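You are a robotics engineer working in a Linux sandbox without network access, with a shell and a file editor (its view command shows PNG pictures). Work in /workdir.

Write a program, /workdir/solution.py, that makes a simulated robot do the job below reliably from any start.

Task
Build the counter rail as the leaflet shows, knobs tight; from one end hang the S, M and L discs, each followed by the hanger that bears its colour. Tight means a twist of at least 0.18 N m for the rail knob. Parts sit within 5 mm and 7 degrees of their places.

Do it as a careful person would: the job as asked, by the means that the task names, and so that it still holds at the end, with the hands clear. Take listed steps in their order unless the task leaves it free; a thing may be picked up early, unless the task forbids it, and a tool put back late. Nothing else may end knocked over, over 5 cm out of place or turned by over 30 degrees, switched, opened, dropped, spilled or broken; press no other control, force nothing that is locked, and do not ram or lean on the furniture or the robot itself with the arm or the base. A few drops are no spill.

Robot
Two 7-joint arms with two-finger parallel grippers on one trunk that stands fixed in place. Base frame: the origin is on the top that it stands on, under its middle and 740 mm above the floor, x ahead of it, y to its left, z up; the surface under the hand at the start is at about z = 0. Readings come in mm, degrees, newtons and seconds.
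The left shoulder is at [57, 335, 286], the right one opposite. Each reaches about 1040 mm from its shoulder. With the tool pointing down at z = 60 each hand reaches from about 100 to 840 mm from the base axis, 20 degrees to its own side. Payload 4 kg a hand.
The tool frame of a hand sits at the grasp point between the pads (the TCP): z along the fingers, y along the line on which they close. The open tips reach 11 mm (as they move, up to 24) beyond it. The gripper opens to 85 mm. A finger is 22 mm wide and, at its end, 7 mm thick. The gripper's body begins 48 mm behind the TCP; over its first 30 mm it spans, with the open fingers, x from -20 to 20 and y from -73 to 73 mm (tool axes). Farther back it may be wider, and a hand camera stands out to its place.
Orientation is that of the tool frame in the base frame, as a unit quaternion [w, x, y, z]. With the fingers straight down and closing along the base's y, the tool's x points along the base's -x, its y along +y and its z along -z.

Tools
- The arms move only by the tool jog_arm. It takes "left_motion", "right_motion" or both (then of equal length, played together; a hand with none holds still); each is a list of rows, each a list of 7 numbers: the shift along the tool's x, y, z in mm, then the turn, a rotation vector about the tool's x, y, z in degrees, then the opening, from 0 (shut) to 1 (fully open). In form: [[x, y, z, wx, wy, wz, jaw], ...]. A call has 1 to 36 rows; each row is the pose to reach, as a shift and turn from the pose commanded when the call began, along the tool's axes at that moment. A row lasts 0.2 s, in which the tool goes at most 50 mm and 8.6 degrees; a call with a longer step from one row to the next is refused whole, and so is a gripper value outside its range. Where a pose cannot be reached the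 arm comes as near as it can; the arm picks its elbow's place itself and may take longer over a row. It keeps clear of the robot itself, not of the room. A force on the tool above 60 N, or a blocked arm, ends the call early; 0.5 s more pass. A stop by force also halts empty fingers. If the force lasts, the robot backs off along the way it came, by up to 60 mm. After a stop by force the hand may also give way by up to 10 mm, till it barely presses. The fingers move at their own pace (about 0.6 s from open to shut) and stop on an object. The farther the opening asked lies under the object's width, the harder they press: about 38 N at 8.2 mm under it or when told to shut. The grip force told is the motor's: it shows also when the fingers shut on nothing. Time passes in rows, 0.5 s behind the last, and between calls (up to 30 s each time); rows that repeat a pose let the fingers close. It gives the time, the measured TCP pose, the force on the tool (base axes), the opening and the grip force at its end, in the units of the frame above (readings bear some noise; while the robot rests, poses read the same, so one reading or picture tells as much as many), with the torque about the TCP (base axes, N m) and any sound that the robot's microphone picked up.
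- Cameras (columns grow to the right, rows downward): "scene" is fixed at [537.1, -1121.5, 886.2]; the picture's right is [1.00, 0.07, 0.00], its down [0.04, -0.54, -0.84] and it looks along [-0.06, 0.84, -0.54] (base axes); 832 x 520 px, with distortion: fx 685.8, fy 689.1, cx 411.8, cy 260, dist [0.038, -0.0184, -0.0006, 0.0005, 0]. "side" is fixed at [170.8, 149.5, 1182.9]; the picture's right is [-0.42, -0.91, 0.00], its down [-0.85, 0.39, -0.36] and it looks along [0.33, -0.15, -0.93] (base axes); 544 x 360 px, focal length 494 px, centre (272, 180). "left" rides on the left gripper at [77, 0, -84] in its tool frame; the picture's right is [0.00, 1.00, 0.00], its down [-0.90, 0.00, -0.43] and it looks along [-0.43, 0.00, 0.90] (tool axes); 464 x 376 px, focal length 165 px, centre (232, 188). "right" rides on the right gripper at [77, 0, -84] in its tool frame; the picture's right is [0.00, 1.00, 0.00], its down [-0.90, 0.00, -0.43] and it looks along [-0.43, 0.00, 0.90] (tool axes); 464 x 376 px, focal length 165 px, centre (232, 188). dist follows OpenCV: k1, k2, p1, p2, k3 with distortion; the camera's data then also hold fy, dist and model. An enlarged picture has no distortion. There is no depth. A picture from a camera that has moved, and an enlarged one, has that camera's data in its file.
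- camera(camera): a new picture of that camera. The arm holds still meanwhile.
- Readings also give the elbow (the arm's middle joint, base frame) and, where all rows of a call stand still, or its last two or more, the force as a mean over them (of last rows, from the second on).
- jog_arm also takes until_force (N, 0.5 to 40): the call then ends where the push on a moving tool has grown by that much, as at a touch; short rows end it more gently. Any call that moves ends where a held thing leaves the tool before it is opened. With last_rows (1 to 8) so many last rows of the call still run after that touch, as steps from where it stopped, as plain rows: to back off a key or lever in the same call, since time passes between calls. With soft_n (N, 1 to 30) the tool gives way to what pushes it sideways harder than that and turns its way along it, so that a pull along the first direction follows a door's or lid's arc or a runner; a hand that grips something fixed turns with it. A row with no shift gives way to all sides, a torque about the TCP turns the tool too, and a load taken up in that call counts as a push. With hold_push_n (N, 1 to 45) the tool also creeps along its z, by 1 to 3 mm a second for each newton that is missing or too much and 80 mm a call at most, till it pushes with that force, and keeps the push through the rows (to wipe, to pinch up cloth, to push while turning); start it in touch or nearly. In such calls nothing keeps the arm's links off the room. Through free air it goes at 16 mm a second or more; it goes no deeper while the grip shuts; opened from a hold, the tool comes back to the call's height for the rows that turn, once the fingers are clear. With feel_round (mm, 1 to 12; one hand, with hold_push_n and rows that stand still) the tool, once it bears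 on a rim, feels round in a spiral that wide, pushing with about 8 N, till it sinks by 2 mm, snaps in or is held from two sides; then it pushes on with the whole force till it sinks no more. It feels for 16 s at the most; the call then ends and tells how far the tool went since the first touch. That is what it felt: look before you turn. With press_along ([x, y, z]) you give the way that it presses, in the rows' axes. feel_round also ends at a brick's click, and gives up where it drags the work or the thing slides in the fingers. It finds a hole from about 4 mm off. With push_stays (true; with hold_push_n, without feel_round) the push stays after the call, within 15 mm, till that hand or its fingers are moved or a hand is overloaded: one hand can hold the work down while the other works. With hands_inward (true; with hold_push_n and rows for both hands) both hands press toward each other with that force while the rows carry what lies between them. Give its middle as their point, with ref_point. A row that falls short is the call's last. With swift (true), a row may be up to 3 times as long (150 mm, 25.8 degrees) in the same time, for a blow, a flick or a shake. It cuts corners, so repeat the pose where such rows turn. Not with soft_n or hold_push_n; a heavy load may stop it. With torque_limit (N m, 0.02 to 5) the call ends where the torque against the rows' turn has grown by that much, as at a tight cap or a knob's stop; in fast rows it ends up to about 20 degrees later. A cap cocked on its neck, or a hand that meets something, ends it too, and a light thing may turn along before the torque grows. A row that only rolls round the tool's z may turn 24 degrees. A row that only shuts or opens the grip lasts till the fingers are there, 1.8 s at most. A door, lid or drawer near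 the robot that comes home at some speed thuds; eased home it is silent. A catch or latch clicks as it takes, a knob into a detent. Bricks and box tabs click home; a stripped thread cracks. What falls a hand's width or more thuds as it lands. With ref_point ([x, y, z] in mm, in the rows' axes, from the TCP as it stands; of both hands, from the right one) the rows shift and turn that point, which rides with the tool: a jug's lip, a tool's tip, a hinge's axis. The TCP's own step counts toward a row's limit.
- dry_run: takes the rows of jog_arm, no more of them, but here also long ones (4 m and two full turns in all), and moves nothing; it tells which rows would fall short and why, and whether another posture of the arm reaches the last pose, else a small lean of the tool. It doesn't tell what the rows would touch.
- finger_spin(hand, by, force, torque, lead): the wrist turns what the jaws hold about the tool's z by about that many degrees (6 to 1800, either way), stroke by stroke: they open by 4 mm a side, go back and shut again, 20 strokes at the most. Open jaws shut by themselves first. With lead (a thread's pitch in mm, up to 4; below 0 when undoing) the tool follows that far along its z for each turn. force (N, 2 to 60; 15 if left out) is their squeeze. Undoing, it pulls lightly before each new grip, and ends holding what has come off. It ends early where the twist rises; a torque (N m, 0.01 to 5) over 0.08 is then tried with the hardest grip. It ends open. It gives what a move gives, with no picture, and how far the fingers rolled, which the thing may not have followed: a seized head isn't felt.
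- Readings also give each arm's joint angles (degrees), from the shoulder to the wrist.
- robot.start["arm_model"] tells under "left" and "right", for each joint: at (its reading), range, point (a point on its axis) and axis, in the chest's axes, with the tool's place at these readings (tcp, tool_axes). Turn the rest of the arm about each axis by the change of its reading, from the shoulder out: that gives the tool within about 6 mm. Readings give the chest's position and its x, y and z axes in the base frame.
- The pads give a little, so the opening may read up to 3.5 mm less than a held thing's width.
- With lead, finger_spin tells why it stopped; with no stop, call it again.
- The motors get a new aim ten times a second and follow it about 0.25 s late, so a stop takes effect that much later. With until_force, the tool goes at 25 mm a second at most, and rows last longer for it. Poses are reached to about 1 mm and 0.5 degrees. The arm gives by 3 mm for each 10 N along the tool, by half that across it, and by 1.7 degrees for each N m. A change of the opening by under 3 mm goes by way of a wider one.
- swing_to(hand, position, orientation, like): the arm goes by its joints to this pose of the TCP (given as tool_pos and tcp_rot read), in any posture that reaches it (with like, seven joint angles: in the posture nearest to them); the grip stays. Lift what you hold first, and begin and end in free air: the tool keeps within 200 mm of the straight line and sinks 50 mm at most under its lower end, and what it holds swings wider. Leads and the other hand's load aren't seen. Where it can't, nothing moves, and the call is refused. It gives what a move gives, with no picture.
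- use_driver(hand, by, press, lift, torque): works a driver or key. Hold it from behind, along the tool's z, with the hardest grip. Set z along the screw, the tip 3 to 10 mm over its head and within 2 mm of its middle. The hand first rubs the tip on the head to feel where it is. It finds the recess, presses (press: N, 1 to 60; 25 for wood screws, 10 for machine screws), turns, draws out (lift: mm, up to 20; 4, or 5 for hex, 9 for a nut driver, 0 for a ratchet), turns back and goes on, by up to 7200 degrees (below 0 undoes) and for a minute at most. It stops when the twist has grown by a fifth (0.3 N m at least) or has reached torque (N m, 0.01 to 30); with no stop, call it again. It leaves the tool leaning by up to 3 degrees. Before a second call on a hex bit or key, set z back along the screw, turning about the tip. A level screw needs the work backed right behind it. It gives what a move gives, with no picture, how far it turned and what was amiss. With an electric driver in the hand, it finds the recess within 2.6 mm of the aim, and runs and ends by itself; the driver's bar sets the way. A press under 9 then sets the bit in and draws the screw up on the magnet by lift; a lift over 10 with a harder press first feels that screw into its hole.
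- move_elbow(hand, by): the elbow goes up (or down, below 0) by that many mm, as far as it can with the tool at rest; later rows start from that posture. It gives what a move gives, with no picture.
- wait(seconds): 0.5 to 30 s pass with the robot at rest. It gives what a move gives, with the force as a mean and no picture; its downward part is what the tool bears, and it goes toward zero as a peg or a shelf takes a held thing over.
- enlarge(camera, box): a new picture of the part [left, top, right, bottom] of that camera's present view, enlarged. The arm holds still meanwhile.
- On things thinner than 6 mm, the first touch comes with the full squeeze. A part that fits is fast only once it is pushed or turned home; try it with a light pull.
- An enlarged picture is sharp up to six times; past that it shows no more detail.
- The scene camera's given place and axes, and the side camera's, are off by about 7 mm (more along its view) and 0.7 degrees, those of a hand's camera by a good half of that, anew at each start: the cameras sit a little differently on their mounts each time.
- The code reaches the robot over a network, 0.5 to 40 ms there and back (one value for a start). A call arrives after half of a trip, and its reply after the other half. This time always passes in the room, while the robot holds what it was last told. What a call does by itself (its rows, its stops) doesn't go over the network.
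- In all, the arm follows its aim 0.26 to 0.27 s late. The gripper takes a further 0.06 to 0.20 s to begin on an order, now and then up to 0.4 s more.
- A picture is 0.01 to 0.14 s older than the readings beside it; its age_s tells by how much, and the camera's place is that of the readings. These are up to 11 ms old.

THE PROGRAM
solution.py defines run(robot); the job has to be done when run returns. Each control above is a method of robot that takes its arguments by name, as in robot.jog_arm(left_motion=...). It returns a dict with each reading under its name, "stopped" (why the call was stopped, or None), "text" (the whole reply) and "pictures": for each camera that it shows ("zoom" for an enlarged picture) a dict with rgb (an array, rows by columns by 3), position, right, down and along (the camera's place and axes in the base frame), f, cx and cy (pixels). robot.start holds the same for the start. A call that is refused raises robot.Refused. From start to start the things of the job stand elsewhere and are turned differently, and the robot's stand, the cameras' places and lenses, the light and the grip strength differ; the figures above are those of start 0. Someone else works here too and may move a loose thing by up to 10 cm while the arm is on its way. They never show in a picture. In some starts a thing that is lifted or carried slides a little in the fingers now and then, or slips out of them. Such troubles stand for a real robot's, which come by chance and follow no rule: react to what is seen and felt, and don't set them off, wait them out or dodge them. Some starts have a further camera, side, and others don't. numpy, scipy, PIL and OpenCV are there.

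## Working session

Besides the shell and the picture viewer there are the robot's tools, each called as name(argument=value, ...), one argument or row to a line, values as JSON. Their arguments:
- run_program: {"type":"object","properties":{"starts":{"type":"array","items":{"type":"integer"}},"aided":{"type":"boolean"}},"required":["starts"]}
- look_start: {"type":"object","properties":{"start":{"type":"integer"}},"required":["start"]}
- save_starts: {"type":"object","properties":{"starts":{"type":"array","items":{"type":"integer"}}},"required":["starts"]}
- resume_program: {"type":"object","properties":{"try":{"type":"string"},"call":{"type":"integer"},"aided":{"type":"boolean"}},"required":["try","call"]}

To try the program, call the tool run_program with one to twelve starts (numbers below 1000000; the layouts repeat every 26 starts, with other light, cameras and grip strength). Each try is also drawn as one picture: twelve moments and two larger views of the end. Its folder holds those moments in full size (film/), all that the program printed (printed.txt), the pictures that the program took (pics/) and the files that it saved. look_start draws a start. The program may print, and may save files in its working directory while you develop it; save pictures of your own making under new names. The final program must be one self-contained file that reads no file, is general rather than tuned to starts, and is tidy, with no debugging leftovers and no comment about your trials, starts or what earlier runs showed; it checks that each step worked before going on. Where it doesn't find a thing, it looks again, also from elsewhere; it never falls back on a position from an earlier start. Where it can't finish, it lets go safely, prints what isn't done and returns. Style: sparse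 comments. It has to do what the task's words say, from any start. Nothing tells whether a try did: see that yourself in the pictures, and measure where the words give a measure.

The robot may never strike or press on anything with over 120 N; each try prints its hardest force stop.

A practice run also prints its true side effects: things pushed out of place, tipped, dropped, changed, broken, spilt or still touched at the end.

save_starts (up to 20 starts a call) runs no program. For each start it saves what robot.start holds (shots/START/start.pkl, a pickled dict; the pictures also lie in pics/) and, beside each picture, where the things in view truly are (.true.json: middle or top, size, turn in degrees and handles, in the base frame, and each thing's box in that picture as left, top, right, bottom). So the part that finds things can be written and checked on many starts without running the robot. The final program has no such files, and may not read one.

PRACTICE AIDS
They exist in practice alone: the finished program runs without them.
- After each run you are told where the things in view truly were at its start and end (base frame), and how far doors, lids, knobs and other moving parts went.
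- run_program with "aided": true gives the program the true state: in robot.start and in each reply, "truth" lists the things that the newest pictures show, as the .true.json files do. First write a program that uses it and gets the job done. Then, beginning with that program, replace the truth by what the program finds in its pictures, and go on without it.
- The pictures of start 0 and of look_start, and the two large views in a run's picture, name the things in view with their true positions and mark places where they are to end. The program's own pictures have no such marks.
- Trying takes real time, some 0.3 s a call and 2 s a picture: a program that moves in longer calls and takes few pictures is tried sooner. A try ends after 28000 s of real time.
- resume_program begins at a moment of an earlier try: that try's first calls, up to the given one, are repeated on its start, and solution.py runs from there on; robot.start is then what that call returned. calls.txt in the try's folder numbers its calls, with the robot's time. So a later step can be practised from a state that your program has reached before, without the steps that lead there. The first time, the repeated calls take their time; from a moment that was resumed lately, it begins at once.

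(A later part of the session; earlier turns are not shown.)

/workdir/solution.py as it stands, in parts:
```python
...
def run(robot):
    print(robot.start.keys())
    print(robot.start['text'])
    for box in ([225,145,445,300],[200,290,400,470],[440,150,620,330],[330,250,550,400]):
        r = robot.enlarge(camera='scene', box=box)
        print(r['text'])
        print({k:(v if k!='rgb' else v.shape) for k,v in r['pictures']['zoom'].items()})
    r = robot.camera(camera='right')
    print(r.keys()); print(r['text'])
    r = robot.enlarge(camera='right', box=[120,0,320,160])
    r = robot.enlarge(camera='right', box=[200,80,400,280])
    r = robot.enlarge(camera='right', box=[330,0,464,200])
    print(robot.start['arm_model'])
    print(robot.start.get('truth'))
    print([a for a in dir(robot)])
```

```bash
cd /workdir; cat > survey.py <<'EOF'
import json, pickle, numpy as np, glob, os
from PIL import Image
for s in range(40):
    th={}
    things=[]
    for cam in ['scene','side','right','left']:
        p=f'shots/{s}/pics/000_{cam}.true.json'
        if os.path.exists(p):
            for t in json.load(open(p))['things']:
                k=(t['name'],tuple(t['centre']))
                if k not in th: th[k]=t
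    b=[t for t in th.values() if t['name']=='rail foot']
    st=pickle.load(open(f'shots/{s}/start.pkl','rb'))
    if not b: print(s,'none',[t['name'] for t in th.values()]); continue
    b=b[0]
    a=np.radians(b['yaw']); R=np.array([[np.cos(a),np.sin(a)],[-np.sin(a),np.cos(a)]])
    print(s,'foot',b['centre'],b['yaw'],len(st['pictures']),np.round(st['pictures']['scene']['position']),st['pictures']['scene']['rgb'].shape,st['pictures']['scene']['f'],st['pictures']['right']['rgb'].shape,st['pictures']['right']['f'], np.round(st['left_tool_pos']), np.round(st['right_tool_pos']))
    if s>12:
      out=[]
      for t in sorted(th.values(),key=lambda t:t['name']):
        if t is b: continue
        l=R@(np.array(t['centre'][:2])-b['centre'][:2])
        out.append(f"{t['name'].replace('child hanger','H').replace('size disc','D').replace('rail ','')}({l[0]:.0f},{l[1]:.0f};{t['yaw']-b['yaw']:.0f})")
      print('    ',' '.join(out))
ims=[Image.open(f'shots/{s}/pics/000_scene.png').resize((416,260)) for s in range(40)]
for k in range(2):
    M=Image.new('RGB',(416*4,260*5))
    for i in range(20): M.paste(ims[k*20+i],((i%4)*416,(i//4)*260))
    M.save(f'pics/m{k}.png')
EOF
python3 survey.py
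```

```text
0 foot [488.0, 35.0, 26.0] 45.0 4 [  537. -1122.   886.] (520, 832, 3) 685.8 (376, 464, 3) 165.3 [420. 638. 283.] [ 429. -165.  322.]
1 foot [488.0, 35.0, 26.0] 45.0 4 [ 377.  -31. 1218.] (520, 832, 3) 576.2 (376, 464, 3) 165.3 [419. 638. 283.] [ 479. -257.  333.]
2 foot [488.0, 35.0, 26.0] 45.0 4 [ 216.  117. 1197.] (520, 832, 3) 685.8 (376, 464, 3) 165.3 [420. 638. 281.] [ 422. -182.  282.]
3 foot [453.0, 0.0, 26.0] 45.0 4 [1161.   22.  952.] (520, 832, 3) 558.9 (376, 464, 3) 165.3 [444. 607. 342.] [ 474. -266.  335.]
4 foot [453.0, 0.0, 26.0] 45.0 4 [-476.  112.  691.] (520, 832, 3) 685.8 (376, 464, 3) 165.3 [445. 607. 268.] [ 466. -281.  294.]
5 foot [488.0, 35.0, 26.0] 45.0 4 [ 441.  -71. 1220.] (520, 832, 3) 550.4 (376, 464, 3) 165.3 [420. 638. 305.] [ 425. -175.  312.]
6 foot [488.0, 35.0, 26.0] 45.0 4 [-268.  202.  930.] (520, 832, 3) 551.2 (376, 464, 3) 165.3 [419. 638. 334.] [ 421. -185.  272.]
7 foot [488.0, 35.0, 26.0] 45.0 4 [1088.  163. 1010.] (520, 832, 3) 551.2 (376, 464, 3) 165.3 [420. 638. 339.] [ 465. -282.  336.]
8 foot [488.0, 35.0, 26.0] 45.0 4 [-715.  162.  941.] (520, 832, 3) 685.8 (376, 464, 3) 165.3 [420. 638. 289.] [ 418. -191.  331.]
9 foot [488.0, 35.0, 26.0] 45.0 4 [-292. -112.  892.] (520, 832, 3) 685.8 (376, 464, 3) 165.3 [419. 638. 323.] [ 417. -194.  358.]
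10 foot [488.0, 35.0, 26.0] 45.0 4 [ 457.  345. 1204.] (520, 832, 3) 623.3 (376, 464, 3) 165.3 [419. 638. 367.] [ 415. -198.  356.]
11 foot [453.0, 0.0, 26.0] 45.0 4 [1043.  119. 1029.] (520, 832, 3) 564.5 (376, 464, 3) 165.3 [444. 607. 268.] [ 414. -201.  346.]
12 foot [453.0, 0.0, 26.0] 45.0 4 [1177.   -7.  921.] (520, 832, 3) 575.6 (376, 464, 3) 165.3 [444. 607. 286.] [ 496. -325.  286.]
13 foot [488.0, 35.0, 26.0] 45.0 4 [ 489.  679. 1041.] (520, 832, 3) 676.3 (376, 464, 3) 165.3 [422. 638. 366.] [ 400. -227.  369.]
     green D(276,-20;0) large H(-279,-19;0) medium H(-389,-20;0) notched bar(0,-130;0) knob(280,-124;0) knob(371,-124;0) upright(280,81;0) upright(371,81;0) red D(330,-19;0) small H(-334,-20;0) yellow D(385,-20;0)
14 foot [488.0, 35.0, 26.0] 45.0 4 [ 383. -116. 1215.] (520, 832, 3) 539.5 (376, 464, 3) 165.3 [420. 638. 324.] [ 426. -173.  352.]
     green D(276,-20;0) large H(-279,-19;0) medium H(-389,-20;0) notched bar(0,-130;0) board(0,-20;0) knob(280,-124;0) knob(370,-125;0) upright(280,81;0) upright(370,80;0) red D(330,-20;0) small H(-334,-20;0) yellow D(385,-20;0)
15 foot [488.0, 35.0, 26.0] 45.0 4 [-372.   -3.  818.] (520, 832, 3) 685.8 (376, 464, 3) 165.3 [420. 638. 310.] [ 421. -185.  327.]
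     green D(276,-20;0) large H(-279,-19;0) medium H(-389,-20;0) notched bar(0,-130;0) board(0,-20;0) knob(280,-124;0) knob(370,-125;0) upright(280,81;0) upright(370,80;0) red D(330,-20;0) small H(-334,-20;0) yellow D(385,-20;0)
16 foot [488.0, 35.0, 26.0] 45.0 4 [1125.   67.  977.] (520, 832, 3) 565.8 (376, 464, 3) 165.3 [420. 638. 309.] [ 428. -168.  293.]
     green D(276,-20;0) large H(-279,-19;0) medium H(-389,-20;0) notched bar(0,-130;0) board(0,-20;0) knob(280,-124;0) knob(371,-124;0) leaflet(-71,275;0) upright(280,81;0) upright(371,81;0) red D(330,-19;0) small H(-334,-20;0) yellow D(385,-20;0)
17 foot [488.0, 35.0, 26.0] 45.0 4 [ 223.   25. 1194.] (520, 832, 3) 580.0 (376, 464, 3) 165.3 [418. 638. 273.] [ 425. -175.  359.]
     green D(276,-20;0) large H(-279,-19;0) medium H(-389,-20;0) notched bar(0,-130;0) board(0,-20;0) knob(280,-124;0) knob(370,-125;0) upright(280,81;0) upright(370,80;0) red D(330,-20;0) small H(-334,-20;0) yellow D(385,-20;0)
18 foot [488.0, 35.0, 26.0] 45.0 4 [1183.  -12.  912.] (520, 832, 3) 576.1 (376, 464, 3) 165.3 [417. 637. 286.] [ 417. -194.  357.]
     green D(276,-20;0) large H(-279,-19;0) medium H(-389,-20;0) notched bar(0,-130;0) board(0,-20;0) knob(280,-124;0) knob(370,-125;0) upright(280,81;0) upright(370,80;0) red D(330,-20;0) small H(-334,-20;0) yellow D(385,-20;0)
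19 foot [488.0, 35.0, 26.0] 45.0 4 [-387. -261.  698.] (520, 832, 3) 685.8 (376, 464, 3) 165.3 [418. 638. 284.] [ 428. -167.  274.]Traceback (most recent call last):
  File "/workdir/survey.py", line 23, in <module>
    out.append(f"{t['name'].replace('child hanger','H').replace('size disc','D').replace('rail ','')}({l[0]:.0f},{l[1]:.0f};{t['yaw']-b['yaw']:.0f})")
                                                                                                                             ~^^^^^^^
KeyError: 'yaw'
```

View /workdir/pics/m0.png

```text
The path /workdir/pics/m0.png does not exist. Please provide a valid path.
```

View /workdir/pics/m1.png

```text
The path /workdir/pics/m1.png does not exist. Please provide a valid path.
```

```bash
cd /workdir; sed -i "s/t\['yaw'\]-b/t.get('yaw',999)-b/; s/if s>12/if s>18/" survey.py; python3 survey.py | tail -n +20 | cut -c1-420; grep -h -o '{"name": "leaflet[^}]*}' shots/*/pics/*.true.json | sort | uniq -c | cut -c1-170
```

```text
19 foot [488.0, 35.0, 26.0] 45.0 4 [-387. -261.  698.] (520, 832, 3) 685.8 (376, 464, 3) 165.3 [418. 638. 284.] [ 428. -167.  274.]
     green D(276,-20;0) large H(-279,-19;0) medium H(-389,-20;0) notched bar(0,-130;0) board(0,-20;0) knob(280,-124;0) knob(370,-125;0) leaflet(-70,274;-3) upright(280,81;0) upright(370,80;0) red D(330,-20;0) small H(-334,-20;0) white sample box right front ear(-74,-108;954) yellow D(385,-20;0)
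20 foot [453.0, 0.0, 26.0] 45.0 4 [-301.  310.  868.] (520, 832, 3) 571.0 (376, 464, 3) 165.3 [445. 607. 339.] [ 456. -296.  347.]
     green D(274,-20;0) large H(-280,-20;0) medium H(-390,-20;0) notched bar(-1,-129;0) board(0,-20;0) knob(279,-125;0) knob(370,-125;0) upright(279,80;0) upright(370,80;0) red D(330,-20;0) small H(-335,-20;0) yellow D(385,-20;0)
21 foot [488.0, 35.0, 26.0] 45.0 4 [1191.   42.  917.] (520, 832, 3) 571.1 (376, 464, 3) 165.3 [418. 638. 325.] [ 432. -159.  287.]
     green D(276,-20;0) large H(-279,-19;0) medium H(-389,-20;0) notched bar(0,-130;0) board(0,-20;0) knob(280,-124;0) knob(370,-125;0) leaflet(-50,261;-1) upright(280,81;0) upright(370,80;0) red D(330,-20;0) small H(-334,-20;0) yellow D(385,-20;0)
22 foot [488.0, 35.0, 26.0] 45.0 4 [ 473.  678. 1024.] (520, 832, 3) 624.0 (376, 464, 3) 165.3 [419. 638. 305.] [ 473. -268.  303.]
     green D(276,-20;0) large H(-279,-19;0) medium H(-389,-20;0) notched bar(0,-130;0) board(0,-20;0) knob(280,-124;0) knob(370,-125;0) upright(280,81;0) upright(370,80;0) red D(330,-20;0) small H(-334,-20;0) yellow D(385,-20;0)
23 foot [488.0, 35.0, 26.0] 45.0 4 [-979.  278. 1254.] (520, 832, 3) 685.8 (376, 464, 3) 165.3 [420. 638. 360.] [ 472. -271.  314.]
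     green D(276,-20;0) large H(-279,-19;0) medium H(-389,-20;0) notched bar(0,-130;0) board(0,-20;0) knob(280,-124;0) knob(370,-125;0) upright(280,81;0) upright(370,80;0) red D(330,-20;0) small H(-334,-20;0) yellow D(385,-20;0)
24 foot [488.0, 35.0, 26.0] 45.0 4 [  384. -1059.   990.] (520, 832, 3) 685.8 (376, 464, 3) 165.3 [420. 638. 292.] [ 495. -225.  289.]
     green D(276,-20;0) large H(-279,-19;0) medium H(-389,-20;0) notched bar(0,-130;0) board(0,-20;0) knob(280,-124;0) knob(370,-125;0) upright(280,81;0) upright(370,80;0) red D(330,-20;0) small H(-334,-20;0) yellow D(385,-20;0)
25 foot [488.0, 35.0, 26.0] 45.0 4 [1164.   49.  941.] (520, 832, 3) 578.2 (376, 464, 3) 165.3 [420. 638. 310.] [ 465. -282.  328.]
     green D(276,-20;0) large H(-279,-19;0) medium H(-389,-20;0) notched bar(0,-130;0) board(0,-20;0) knob(280,-124;0) knob(370,-125;0) upright(280,81;0) upright(370,80;0) red D(330,-20;0) small H(-334,-20;0) yellow D(385,-20;0)
26 foot [488.0, 35.0, 26.0] 45.0 4 [-997.  265. 1232.] (520, 832, 3) 685.8 (376, 464, 3) 165.3 [418. 637. 359.] [ 474. -266.  284.]
     green D(276,-20;0) large H(-279,-19;0) medium H(-389,-20;0) notched bar(0,-130;0) board(0,-20;0) knob(280,-124;0) knob(370,-125;0) upright(280,81;0) upright(370,80;0) red D(330,-20;0) small H(-334,-20;0) white sample box right front ear(-74,-108;954) yellow D(385,-20;0)
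27 none ['rail upright', 'rail upright', 'notched bar', 'yellow size disc', 'small child hanger', 'green size disc', 'medium child hanger', 'red size disc', 'large child hanger', 'rail knob', 'rail knob']
28 foot [488.0, 35.0, 26.0] 45.0 4 [ 333. -742. 1310.] (520, 832, 3) 685.8 (376, 464, 3) 165.3 [417. 638. 306.] [ 500. -212.  285.]
     green D(276,-20;0) large H(-279,-19;0) medium H(-389,-20;0) notched bar(0,-130;0) board(0,-20;0) knob(280,-124;0) knob(370,-125;0) upright(280,81;0) upright(370,80;0) red D(330,-20;0) small H(-334,-20;0) yellow D(385,-20;0)
29 foot [453.0, 0.0, 26.0] 45.0 4 [-388.   62.  859.] (520, 832, 3) 685.8 (376, 464, 3) 165.3 [444. 607. 329.] [ 417. -194.  325.]
     green D(274,-20;0) large H(-280,-20;0) medium H(-390,-20;0) notched bar(-1,-129;0) board(0,-20;0) knob(279,-125;0) knob(370,-125;0) upright(279,80;0) upright(370,80;0) red D(330,-20;0) small H(-335,-20;0) yellow D(385,-20;0)
30 foot [453.0, 0.0, 26.0] 45.0 4 [1189.  -41.  916.] (520, 832, 3) 569.6 (376, 464, 3) 165.3 [445. 607. 320.] [ 488. -239.  307.]
     green D(274,-20;0) large H(-280,-20;0) medium H(-390,-20;0) notched bar(-1,-129;0) board(0,-20;0) knob(279,-125;0) knob(370,-125;0) upright(279,80;0) upright(370,80;0) red D(330,-20;0) small H(-335,-20;0) yellow D(385,-20;0)
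31 foot [488.0, 35.0, 26.0] 45.0 4 [-240. -118.  938.] (520, 832, 3) 660.7 (376, 464, 3) 165.3 [419. 638. 300.] [ 407. -214.  371.]
     green D(276,-20;0) large H(-279,-19;0) medium H(-389,-20;0) notched bar(0,-130;0) board(0,-20;0) knob(280,-124;0) knob(371,-124;0) upright(280,81;0) upright(371,81;0) red D(330,-19;0) small H(-334,-20;0) yellow D(385,-20;0)
32 foot [488.0, 35.0, 26.0] 45.0 4 [ 307.  413. 1170.] (520, 832, 3) 685.8 (376, 464, 3) 165.3 [420. 638. 359.] [ 417. -194.  326.]
     green D(276,-20;0) large H(-279,-19;0) medium H(-389,-20;0) notched bar(0,-130;0) board(0,-20;0) knob(280,-124;0) knob(370,-125;0) upright(280,81;0) upright(370,80;0) red D(330,-20;0) small H(-334,-20;0) yellow D(385,-20;0)
33 foot [488.0, 35.0, 26.0] 45.0 4 [-262.  327.  898.] (520, 832, 3) 562.5 (376, 464, 3) 165.3 [420. 638. 294.] [ 418. -192.  359.]
     green D(276,-20;0) large H(-279,-19;0) medium H(-389,-20;0) notched bar(0,-130;0) board(0,-20;0) knob(280,-124;0) knob(370,-125;0) upright(280,81;0) upright(370,80;0) red D(330,-20;0) small H(-334,-20;0) yellow D(385,-20;0)
34 foot [488.0, 35.0, 26.0] 45.0 4 [-661.  302.  990.] (520, 832, 3) 685.8 (376, 464, 3) 165.3 [420. 638. 293.] [ 476. -263.  330.]
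     green D(276,-20;0) large H(-279,-19;0) medium H(-389,-20;0) notched bar(0,-130;0) board(0,-20;0) knob(280,-124;0) knob(370,-125;0) upright(280,81;0) upright(370,80;0) red D(330,-20;0) small H(-334,-20;0) yellow D(385,-20;0)
35 foot [488.0, 35.0, 26.0] 45.0 4 [-149. -351.  927.] (520, 832, 3) 566.6 (376, 464, 3) 165.3 [420. 638. 318.] [ 431. -160.  321.]
     green D(276,-20;0) large H(-279,-19;0) medium H(-389,-20;0) notched bar(0,-130;0) board(0,-20;0) knob(280,-124;0) knob(370,-125;0) upright(280,81;0) upright(370,80;0) red D(330,-20;0) small H(-334,-20;0) yellow D(385,-20;0)
36 foot [488.0, 35.0, 26.0] 45.0 4 [ 268.  -11. 1210.] (520, 832, 3) 558.2 (376, 464, 3) 165.3 [420. 638. 309.] [ 414. -201.  337.]
     green D(276,-20;0) large H(-279,-19;0) medium H(-389,-20;0) notched bar(0,-130;0) board(0,-20;0) knob(280,-124;0) knob(371,-124;0) upright(280,81;0) upright(371,81;0) red D(330,-19;0) small H(-334,-20;0) yellow D(385,-20;0)
37 foot [453.0, 0.0, 26.0] 45.0 4 [-200. -149.  952.] (520, 832, 3) 617.3 (376, 464, 3) 165.3 [344. 534. 363.] [ 473. -267.  282.]
     green D(274,-20;0) large H(-280,-20;0) medium H(-390,-20;0) notched bar(-1,-129;0) board(0,-20;0) knob(279,-125;0) knob(370,-125;0) leaflet(57,289;-4) upright(279,80;0) upright(370,80;0) red D(330,-20;0) small H(-335,-20;0) yellow D(385,-20;0)
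38 foot [453.0, 0.0, 26.0] 45.0 4 [-186.  -85. 1031.] (520, 832, 3) 602.9 (376, 464, 3) 165.3 [445. 607. 306.] [ 483. -250.  332.]
     green D(274,-20;0) large H(-280,-20;0) medium H(-390,-20;0) notched bar(-1,-129;0) board(0,-20;0) knob(279,-125;0) knob(370,-125;0) upright(279,80;0) upright(370,80;0) red D(330,-20;0) small H(-335,-20;0) yellow D(385,-20;0)
39 foot [488.0, 35.0, 26.0] 45.0 4 [ 225. -966. 1076.] (520, 832, 3) 685.8 (376, 464, 3) 165.3 [419. 638. 267.] [ 424. -177.  344.]
     green D(276,-20;0) large H(-279,-19;0) medium H(-389,-20;0) notched bar(0,-130;0) board(0,-20;0) knob(280,-124;0) knob(370,-125;0) upright(280,81;0) upright(370,80;0) red D(330,-20;0) small H(-334,-20;0) yellow D(385,-20;0)
```

View /workdir/pics/m0.png

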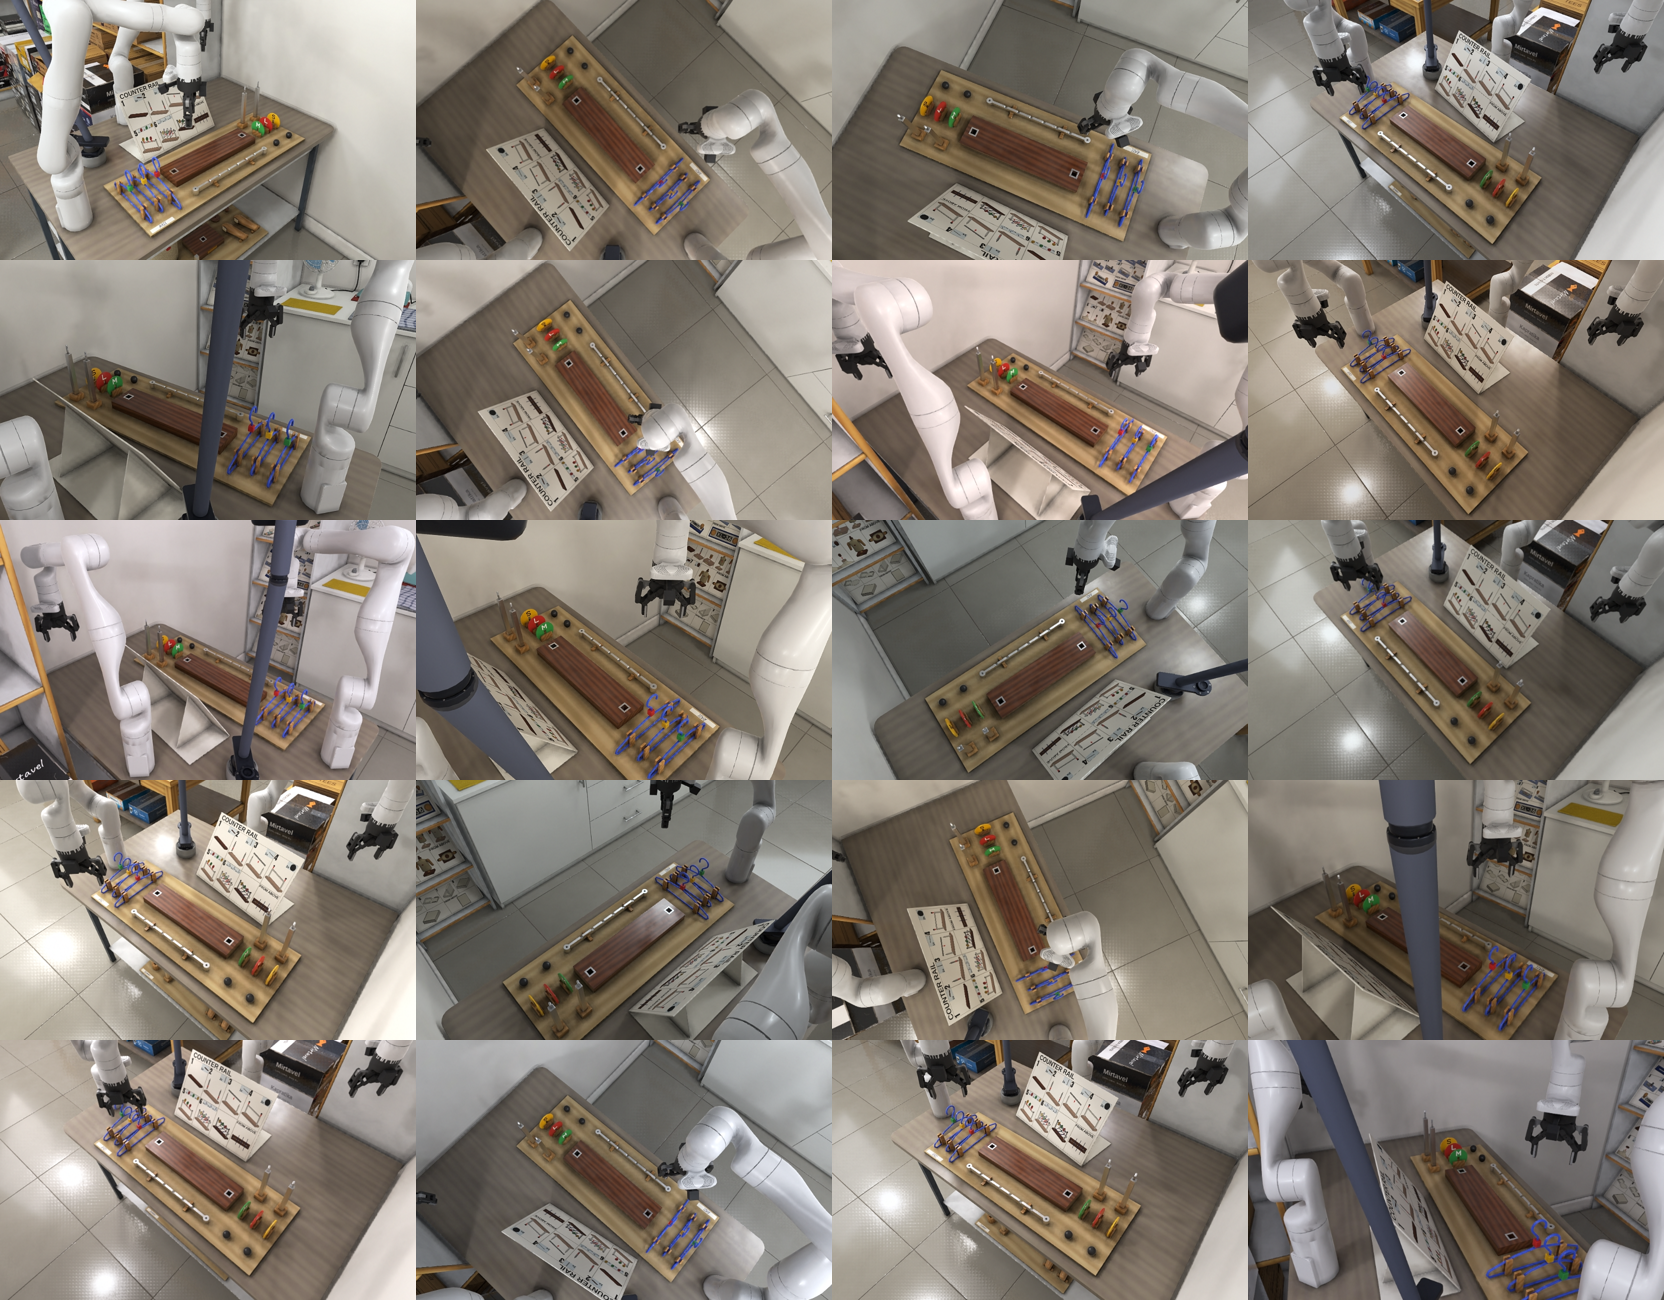

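View /workdir/pics/m1.png

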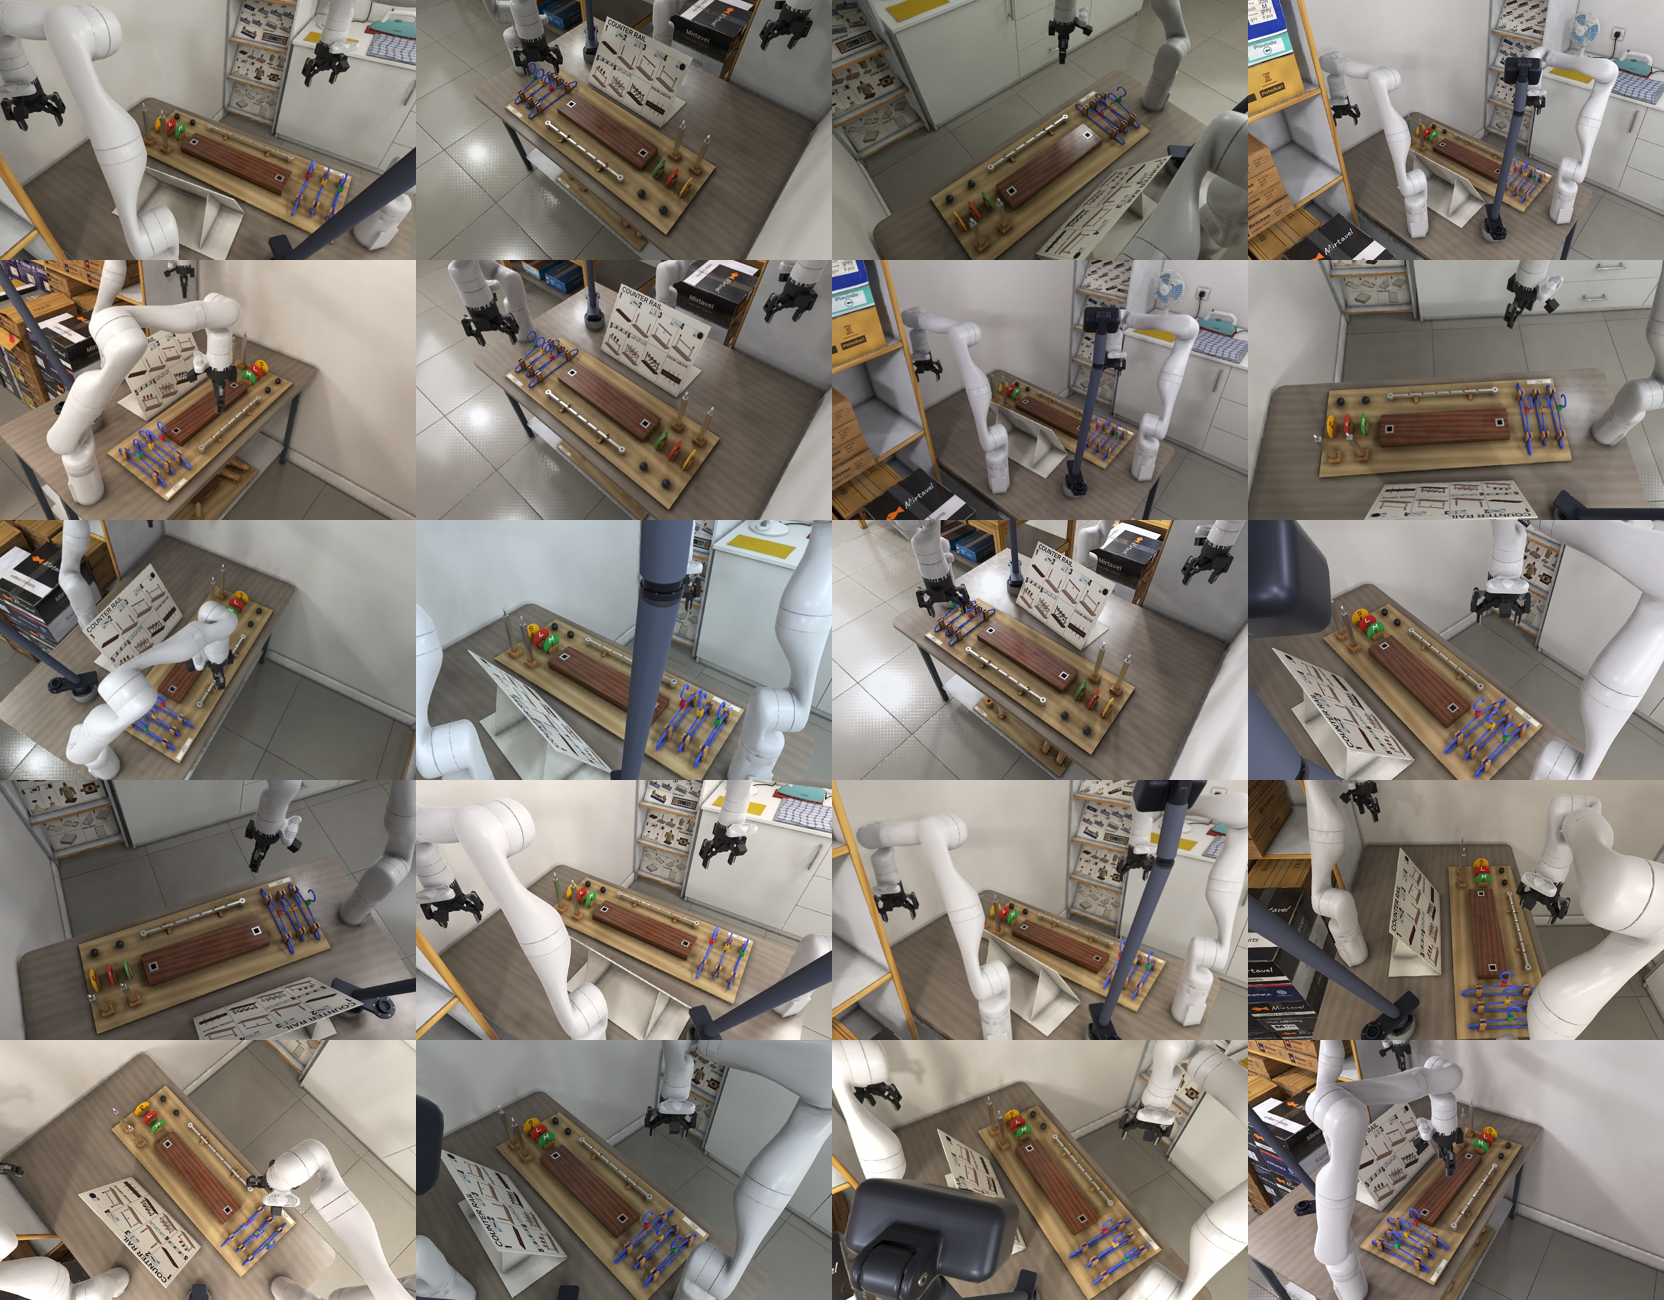

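```bash
cd /workdir; cat > solution.py <<'EOF'
import numpy as np
def run(robot):
    for box in ([390,40,600,230],[400,70,490,160],[470,90,590,180],[390,110,490,190],[450,140,580,225]):
        r = robot.enlarge(camera='scene', box=box)
        print(r['text'])
EOF
```

```text
(no output)
```

run_program(
  starts=[25],
)

```text
start 25: the program ran to its end; ended at 0 s after 5 calls; force stops 0; side effects: none; picture: runs/004_start25/film.png
truly, at the start (base frame, mm): rail upright middle [629.0, 290.0, 117.0], turned 45.0 degrees; rail upright middle [693.0, 353.0, 117.0], turned 45.0 degrees; notched bar middle [580.0, -57.0, 29.0], turned 45.0 degrees; yellow size disc middle [774.0, 293.0, 48.0], turned 45.0 degrees; small child hanger middle [266.0, -215.0, 86.0], turned 45.0 degrees; green size disc middle [697.0, 216.0, 48.0], turned 45.0 degrees; medium child hanger middle [227.0, -254.0, 86.0], turned 45.0 degrees; red size disc middle [735.0, 254.0, 48.0], turned 45.0 degrees; large child hanger middle [304.0, -176.0, 86.0], turned 45.0 degrees; rail knob middle [774.0, 145.0, 25.0], turned 45.0 degrees; rail knob middle [838.0, 208.0, 25.0], turned 45.0 degrees; rail foot middle [488.0, 35.0, 26.0], turned 45.0 degrees; rail board middle [502.0, 21.0, 32.0], turned 45.0 degrees
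truly, at the end (base frame, mm): rail upright middle [629.0, 290.0, 117.0], turned 45.0 degrees; rail upright middle [693.0, 353.0, 117.0], turned 45.0 degrees; notched bar middle [580.0, -57.0, 29.0], turned 45.0 degrees; yellow size disc middle [774.0, 293.0, 48.0], turned 45.0 degrees; small child hanger middle [266.0, -215.0, 86.0], turned 45.0 degrees; green size disc middle [697.0, 216.0, 48.0], turned 45.0 degrees; medium child hanger middle [227.0, -254.0, 86.0], turned 45.0 degrees; red size disc middle [735.0, 254.0, 48.0], turned 45.0 degrees; large child hanger middle [304.0, -176.0, 86.0], turned 45.0 degrees; rail knob middle [774.0, 145.0, 25.0], turned 45.0 degrees; rail knob middle [838.0, 208.0, 25.0], turned 45.0 degrees; rail foot middle [488.0, 35.0, 26.0], turned 45.0 degrees; rail board middle [502.0, 21.0, 32.0], turned 45.0 degrees
2.76 times; it has an f, cx and cy of its own
5.83 times; it has an f, cx and cy of its own
5.81 times; it has an f, cx and cy of its own
6.54 times; it has an f, cx and cy of its own
6.14 times; it has an f, cx and cy of its own
```

View /workdir/runs/004_start25/pics/001_zoom.png

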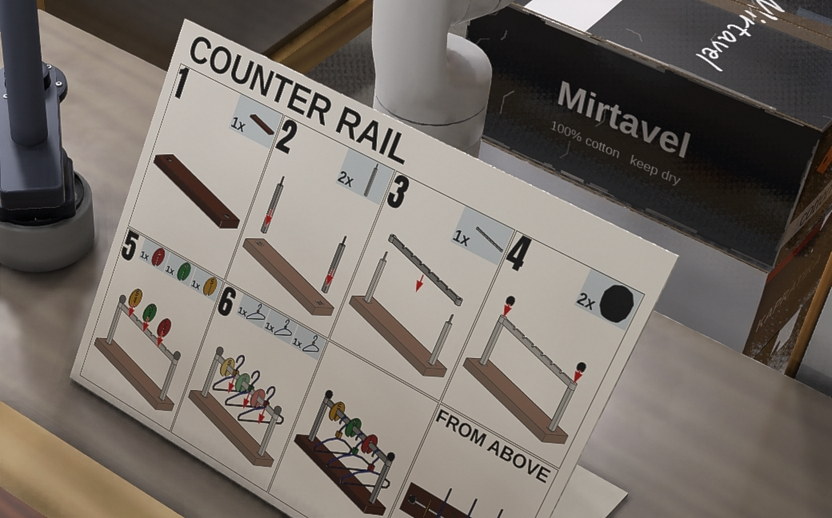

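View /workdir/runs/004_start25/pics/003_zoom.png

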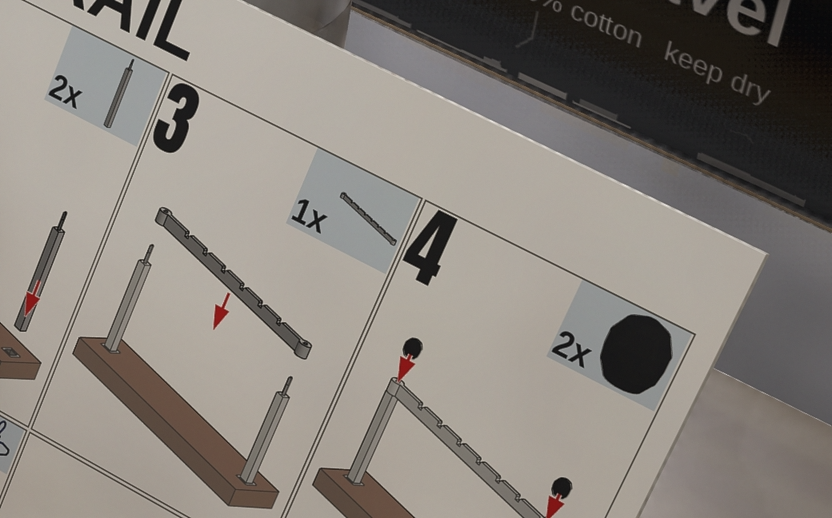

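View /workdir/runs/004_start25/pics/004_zoom.png

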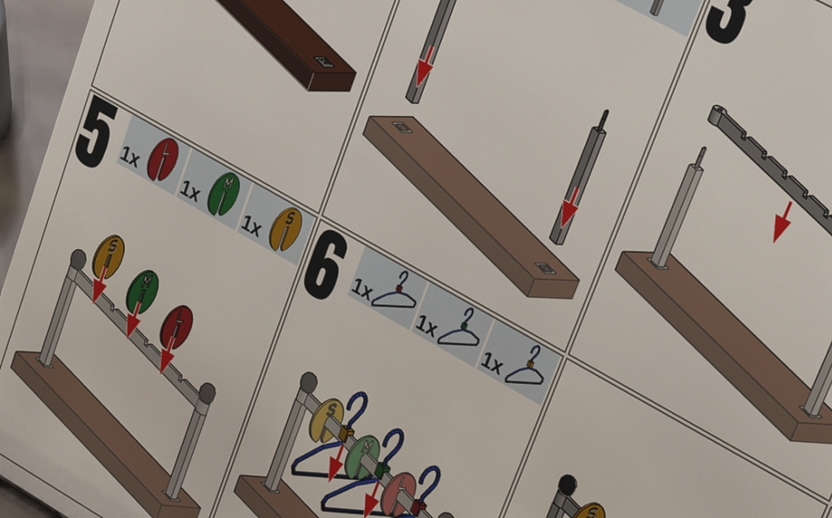

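View /workdir/runs/004_start25/pics/005_zoom.png

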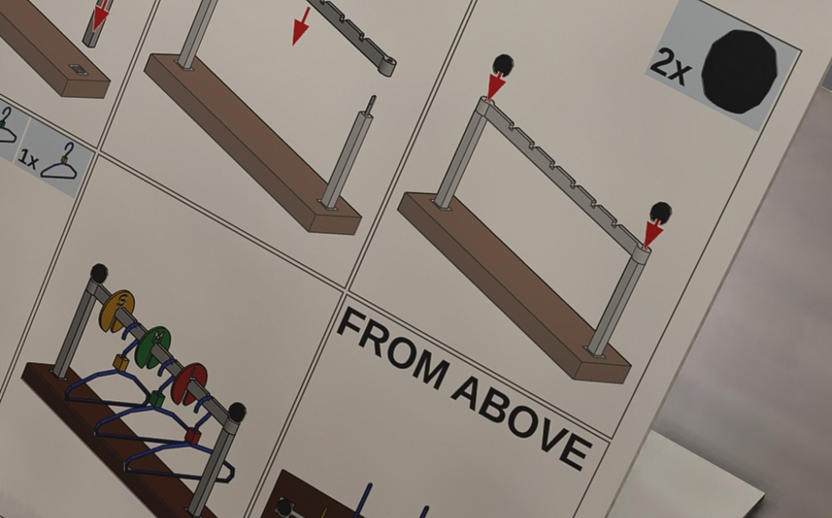

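```bash
cd /workdir; grep -h -o '{"name": "leaflet[^}]*}' shots/*/pics/*.true.json | cut -c1-150 | sort -u; cat runs/002_start0/pics/006_zoom.json; echo; python3 -c "
from PIL import Image
print(Image.open('runs/002_start0/pics/006_zoom.png').size, Image.open('runs/002_start0/pics/008_zoom.png').size)
import cv2, scipy, numpy; print(cv2.__version__, scipy.__version__, numpy.__version__)"
mkdir -p dev; cat > dev/base0.py <<'EOF'
import time, pickle
import numpy as np, cv2
from scipy.spatial.transform import Rotation as Rot

CAM_P = np.array([77.0, 0, -84.0])
_a = np.radians(25.5)
CAM_R = np.array([[0, 1, 0], [-np.cos(_a), 0, -np.sin(_a)], [-np.sin(_a), 0, np.cos(_a)]]).T
def rz(d): return Rot.from_euler('z', d, degrees=True).as_matrix()
def rx(d): return Rot.from_euler('x', d, degrees=True).as_matrix()
def ry(d): return Rot.from_euler('y', d, degrees=True).as_matrix()
DOWN = np.diag([-1.0, 1, -1])
def down(yaw): return rz(yaw) @ DOWN
def unit(v): v = np.asarray(v, float); return v / np.linalg.norm(v)
class B:
    def __init__(s, robot):
        s.r = robot; s.last = robot.start; s.jaw = {'left': 1.0, 'right': 1.0}; s.log = []
        s.truth = {}
        s.note(robot.start)
    def note(s, r):
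        if 'left_tool_pos' in r: s.last = r
        return r
    def pose(s, h):
        q = s.last[h + '_tcp_rot']
        return np.array(s.last[h + '_tool_pos'], float), Rot.from_quat([q[1], q[2], q[3], q[0]]).as_matrix()
    def rows(s, h, p, R, jaw, step=40, turn=8):
        p0, R0 = s.pose(h)
        d = R0.T @ (np.asarray(p) - p0); w = Rot.from_matrix(R0.T @ R).as_rotvec(degrees=True)
        n = int(max(1, np.ceil(np.linalg.norm(d) / step), np.ceil(np.linalg.norm(w) / turn)))
        return [[*map(float, d * k / n), *map(float, w * k / n), jaw] for k in range(1, n + 1)]
    def go(s, h, p=None, R=None, jaw=None, step=40, turn=8, hold=0, **kw):
        p0, R0 = s.pose(h)
        p = p0 if p is None else np.asarray(p, float); R = R0 if R is None else R
        if jaw is not None: s.jaw[h] = jaw
        rows = s.rows(h, p, R, s.jaw[h], step, turn)
        rows += [rows[-1]] * hold
        t = time.time()
        r = s.note(s.r.jog_arm(**{h + '_motion': rows[:36]}, **kw))
        p1, R1 = s.pose(h)
        print('go', h, np.round(p, 1), 'err', np.round(p1 - p, 1), np.round(Rot.from_matrix(R1 @ R.T).as_rotvec(degrees=True), 2), 'F', r[h + '_force'], 'w', r[h+'_gripper_width'], r[h+'_finger_force'], r['stopped'], 't', r['t'], 'real %.1f' % (time.time() - t))
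        return r
    def zoom(s, h, X, size, tag=''):
        p, R = s.pose(h)
        c = (R @ CAM_R).T @ (np.asarray(X) - p - R @ CAM_P)
        u, v = 232 + 165.3 * c[0] / c[2], 188 + 165.3 * c[1] / c[2]
        w = max(165.3 * size / c[2] / 2, 464 / 12); hh = w * 376 / 464
        u = np.clip(u, w, 464 - w); v = np.clip(v, hh, 376 - hh)
        r = s.r.enlarge(camera=h, box=[float(u - w), float(v - hh), float(u + w), float(v + hh)])
        z = r['pictures']['zoom']
        s.log.append(dict(tag=tag, hand=h, p=p, R=R, pic=z, truth=r.get('truth')))
        return z
    def shot(s, h, tag=''):
        p, R = s.pose(h)
        r = s.r.camera(camera=h)
        s.log.append(dict(tag=tag, hand=h, p=p, R=R, pic=r['pictures'][h], truth=r.get('truth')))
    def save(s, name='log.pkl'):
        pickle.dump(s.log, open(name, 'wb'))
def find(r, name):
    return [t for t in r['truth'] if name in t['name']]
EOF
cat > dev/e1.py <<'EOF'
def run(robot):
    b = B(robot)
    f = find(robot.start, 'rail foot')[0]
    O = np.array([*f['centre'][:2], 0]); Y = f['yaw']; F = rz(Y)
    W = lambda x, y, z: O + F @ np.array([x, y, z], float)
    r = b.go('right', W(-300, -250, 350), down(Y - 45))
    print(r.keys(), list(r['pictures'])); print(r['text'])
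    b.go('left', W(300, 200, 380), down(0))
    # left hand surveys the far end
    for i, (xy, yaw, z) in enumerate([((190, 0), Y, 300), ((150, -20), Y - 90, 300), ((190, 0), Y-180, 300)]):
        b.go('left', W(*xy, z), down(yaw))
        b.shot('left', 'far%d' % i)
        b.zoom('left', W(190, 0, 41), 60, 'sockP')
        b.zoom('left', W(190, -130, 39), 60, 'eyeP')
        b.zoom('left', W(280, -125, 25), 60, 'knob')
        b.zoom('left', W(280, 80, 200), 60, 'uptop')
    b.go('left', W(150, -20, 300), down(Y))
    b.go('left', W(150, -20, 120), down(Y))
    b.shot('left', 'low')
    b.zoom('left', W(190, 0, 41), 40, 'sockP')
    b.zoom('left', W(275, -20, 48), 110, 'disc')
    b.zoom('left', W(280, 80, 30), 70, 'upfoot')
    b.zoom('left', W(280, -125, 25), 60, 'knob')
    b.zoom('left', W(190, -130, 39), 60, 'eyeP')
    b.go('left', W(150, -20, 350), down(Y))
    b.go('left', W(300, 250, 380), down(0))
    # right hand looks at the hangers and the bar
    b.go('right', W(-100, -200, 300), down(Y + 90))
    b.go('right', W(0, -170, 90), down(Y + 90))
    b.shot('right', 'bar')
    b.zoom('right', W(0, -130, 30), 100, 'barmid')
    b.zoom('right', W(-100, -130, 30), 100, 'barm')
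    b.go('right', W(0, -170, 300), down(Y + 90))
    b.go('right', W(-150, -20, 300), down(Y + 150))
    b.shot('right', 'hang')
    b.zoom('right', W(-280, -20, 120), 120, 'hook')
    b.save()
EOF
cat dev/base0.py dev/e1.py > solution.py
```

```text
{"position": [352.5, -165.6, 406.9], "right": [-0.0004, 1.0, -0.0013], "down": [0.9031, 0.0009, 0.4295], "along": [0.4295, -0.001, -0.9031], "f": 383.6, "cx": 259.8, "cy": 436.2, "age_s": 0.111}
(464, 376) (464, 376)
4.12.0 1.16.1 2.3.5
```

run_program(
  starts=[0],
  aided=true,
)

```text
start 0: the program ran to its end; ended at 27 s after 39 calls; force stops 0; side effects: none; picture: runs/005_start0/film.png
truly, at the start (base frame, mm): rail upright middle [629.0, 290.0, 117.0], turned 45.0 degrees; rail upright middle [693.0, 354.0, 117.0], turned 45.0 degrees; notched bar middle [580.0, -57.0, 29.0], turned 45.0 degrees; yellow size disc middle [774.0, 293.0, 48.0], turned 45.0 degrees; small child hanger middle [266.0, -215.0, 86.0], turned 45.0 degrees; green size disc middle [697.0, 216.0, 48.0], turned 45.0 degrees; medium child hanger middle [227.0, -254.0, 86.0], turned 45.0 degrees; red size disc middle [735.0, 255.0, 48.0], turned 45.0 degrees; large child hanger middle [304.0, -176.0, 86.0], turned 45.0 degrees; rail knob middle [774.0, 145.0, 25.0], turned 45.0 degrees; rail knob middle [838.0, 209.0, 25.0], turned 45.0 degrees; rail foot middle [488.0, 35.0, 26.0], turned 45.0 degrees; rail board middle [502.0, 21.0, 32.0], turned 45.0 degrees
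truly, at the end (base frame, mm): rail upright middle [629.0, 290.0, 117.0], turned 45.0 degrees; rail upright middle [693.0, 354.0, 117.0], turned 45.0 degrees; notched bar middle [580.0, -57.0, 29.0], turned 45.0 degrees; yellow size disc middle [774.0, 293.0, 48.0], turned 45.0 degrees; small child hanger middle [266.0, -215.0, 86.0], turned 45.0 degrees; green size disc middle [697.0, 216.0, 48.0], turned 45.0 degrees; medium child hanger middle [227.0, -254.0, 86.0], turned 45.0 degrees; red size disc middle [735.0, 255.0, 48.0], turned 45.0 degrees; large child hanger middle [304.0, -176.0, 86.0], turned 45.0 degrees; rail knob middle [774.0, 145.0, 25.0], turned 45.0 degrees; rail knob middle [838.0, 209.0, 25.0], turned 45.0 degrees; rail foot middle [488.0, 35.0, 26.0], turned 45.0 degrees; rail board middle [502.0, 21.0, 32.0], turned 45.0 degrees; rail leaflet middle [284.0, 209.0, 133.0], turned 48.0 degrees
t_torque', 'right_gripper_width', 'right_finger_force', 'right_joint angles', 'right_elbow', "right joints allow a turn about the tool's z of", 'chest position', 'chest axes', 'truth', 'pictures']) []
t: 1.7
left_tool_pos: [419.9, 638.0, 282.5]
left_tcp_rot: [0.0, 0.0, 1.0, 0.0]
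left_force: [0.6, -0.2, 0.4]
left_torque: [0.0, 0.05, -0.01]
left_gripper_width: 85.2
left_finger_force: 0.0
left_joint angles: [-32.9, 23.7, 12.0, 81.2, -5.0, 75.6, -134.9]
left_elbow: [200.6, 426.2, 669.3]
right_tool_pos: [453.5, -352.7, 348.6]
right_tcp_rot: [0.0, 0.0, 1.0, 0.001]
right_force: [0.4, 0.3, 0.2]
right_torque: [0.0, -0.01, 0.02]
right_gripper_width: 85.2
right_finger_force: 0.2
right_joint angles: [-31.7, 14.5, -36.9, 85.1, 8.6, 83.2, 174.6]
right_elbow: [142.3, -388.4, 694.2]
right joints allow a turn about the tool's z of: [360.0, 0.0]
chest position: [-0.2, 0.3, 285.8]
chest axes: [[1.0, -0.0001, 0.0], [0.0001, 1.0, 0.0], [0.0, 0.0, 1.0]]
go left [558.7 388.6 380. ] err [-1.2 -0.6  0.4] [0. 0. 0.] F [0.6, -0.5, 0.0] w 85.2 0.0 None t 4.7 real 1.2
go left [622.4 169.4 300. ] err [-28.1  91.   33.2] [  0.04  -0.11 -18.51] F [1.2, -0.2, 0.1] w 85.2 0.0 None t 7.2 real 1.1
go left [608.2 126.9 300. ] err [ 1.5 -0.7 -0.8] [ 0.19  0.17 -0.03] F [1.0, -0.2, -0.3] w 85.2 0.1 None t 9.7 real 1.1
go left [622.4 169.4 300. ] err [-0.2 -1.4  0.3] [-0.42 -0.18  0.03] F [0.8, 0.4, 0.5] w 85.2 0.1 None t 13.6 real 1.7
go left [608.2 126.9 300. ] err [ 1.6 10.5 -0.8] [  0.35  -0.23 -35.24] F [0.8, -0.3, -0.1] w 85.2 0.0 None t 18.5 real 2.2
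go left [608.2 126.9 120. ] err [-1.000e-01  1.040e+01  1.665e+02] [  0.37  -0.6  -33.29] F [-0.3, -0.1, -1.0] w 85.2 0.1 None t 19.3 real 0.4
go left [608.2 126.9 350. ] err [ -1.   10.5 -62.8] [  0.37  -0.6  -32.83] F [0.6, -0.1, -0.3] w 85.2 0.1 None t 20.2 real 0.4
go left [523.4 423.9 380. ] err [-0.8  2.5 -2.9] [-0.46 -0.46  0.  ] F [-0.2, 0.6, -0.8] w 85.2 0.1 None t 22.4 real 1.1
go right [ 558.7 -177.1  300. ] err [ -61.3 -100.    27.6] [  0.23  -0.09 -76.49] F [-0.2, 0.8, -0.4] w 85.2 0.1 None t 24.6 real 1.2
go right [608.2 -85.2  90. ] err [-110.7 -188.1  233.7] [ 1.100e-01 -5.000e-02 -7.602e+01] F [0.2, -0.2, 0.8] w 85.2 0.3 None t 25.3 real 0.8
go right [608.2 -85.2 300. ] err [-110.7 -187.1   23.7] [ 1.100e-01 -5.000e-02 -7.551e+01] F [-0.7, 0.2, 0.0] w 85.2 0.1 None t 26.2 real 0.4
go right [396.1 -85.2 300. ] err [  99.6 -184.8   22.9] [ 6.0000e-01 -7.0000e-02 -1.3459e+02] F [-0.5, -0.5, -0.3] w 85.2 0.1 None t 26.9 real 0.5
```

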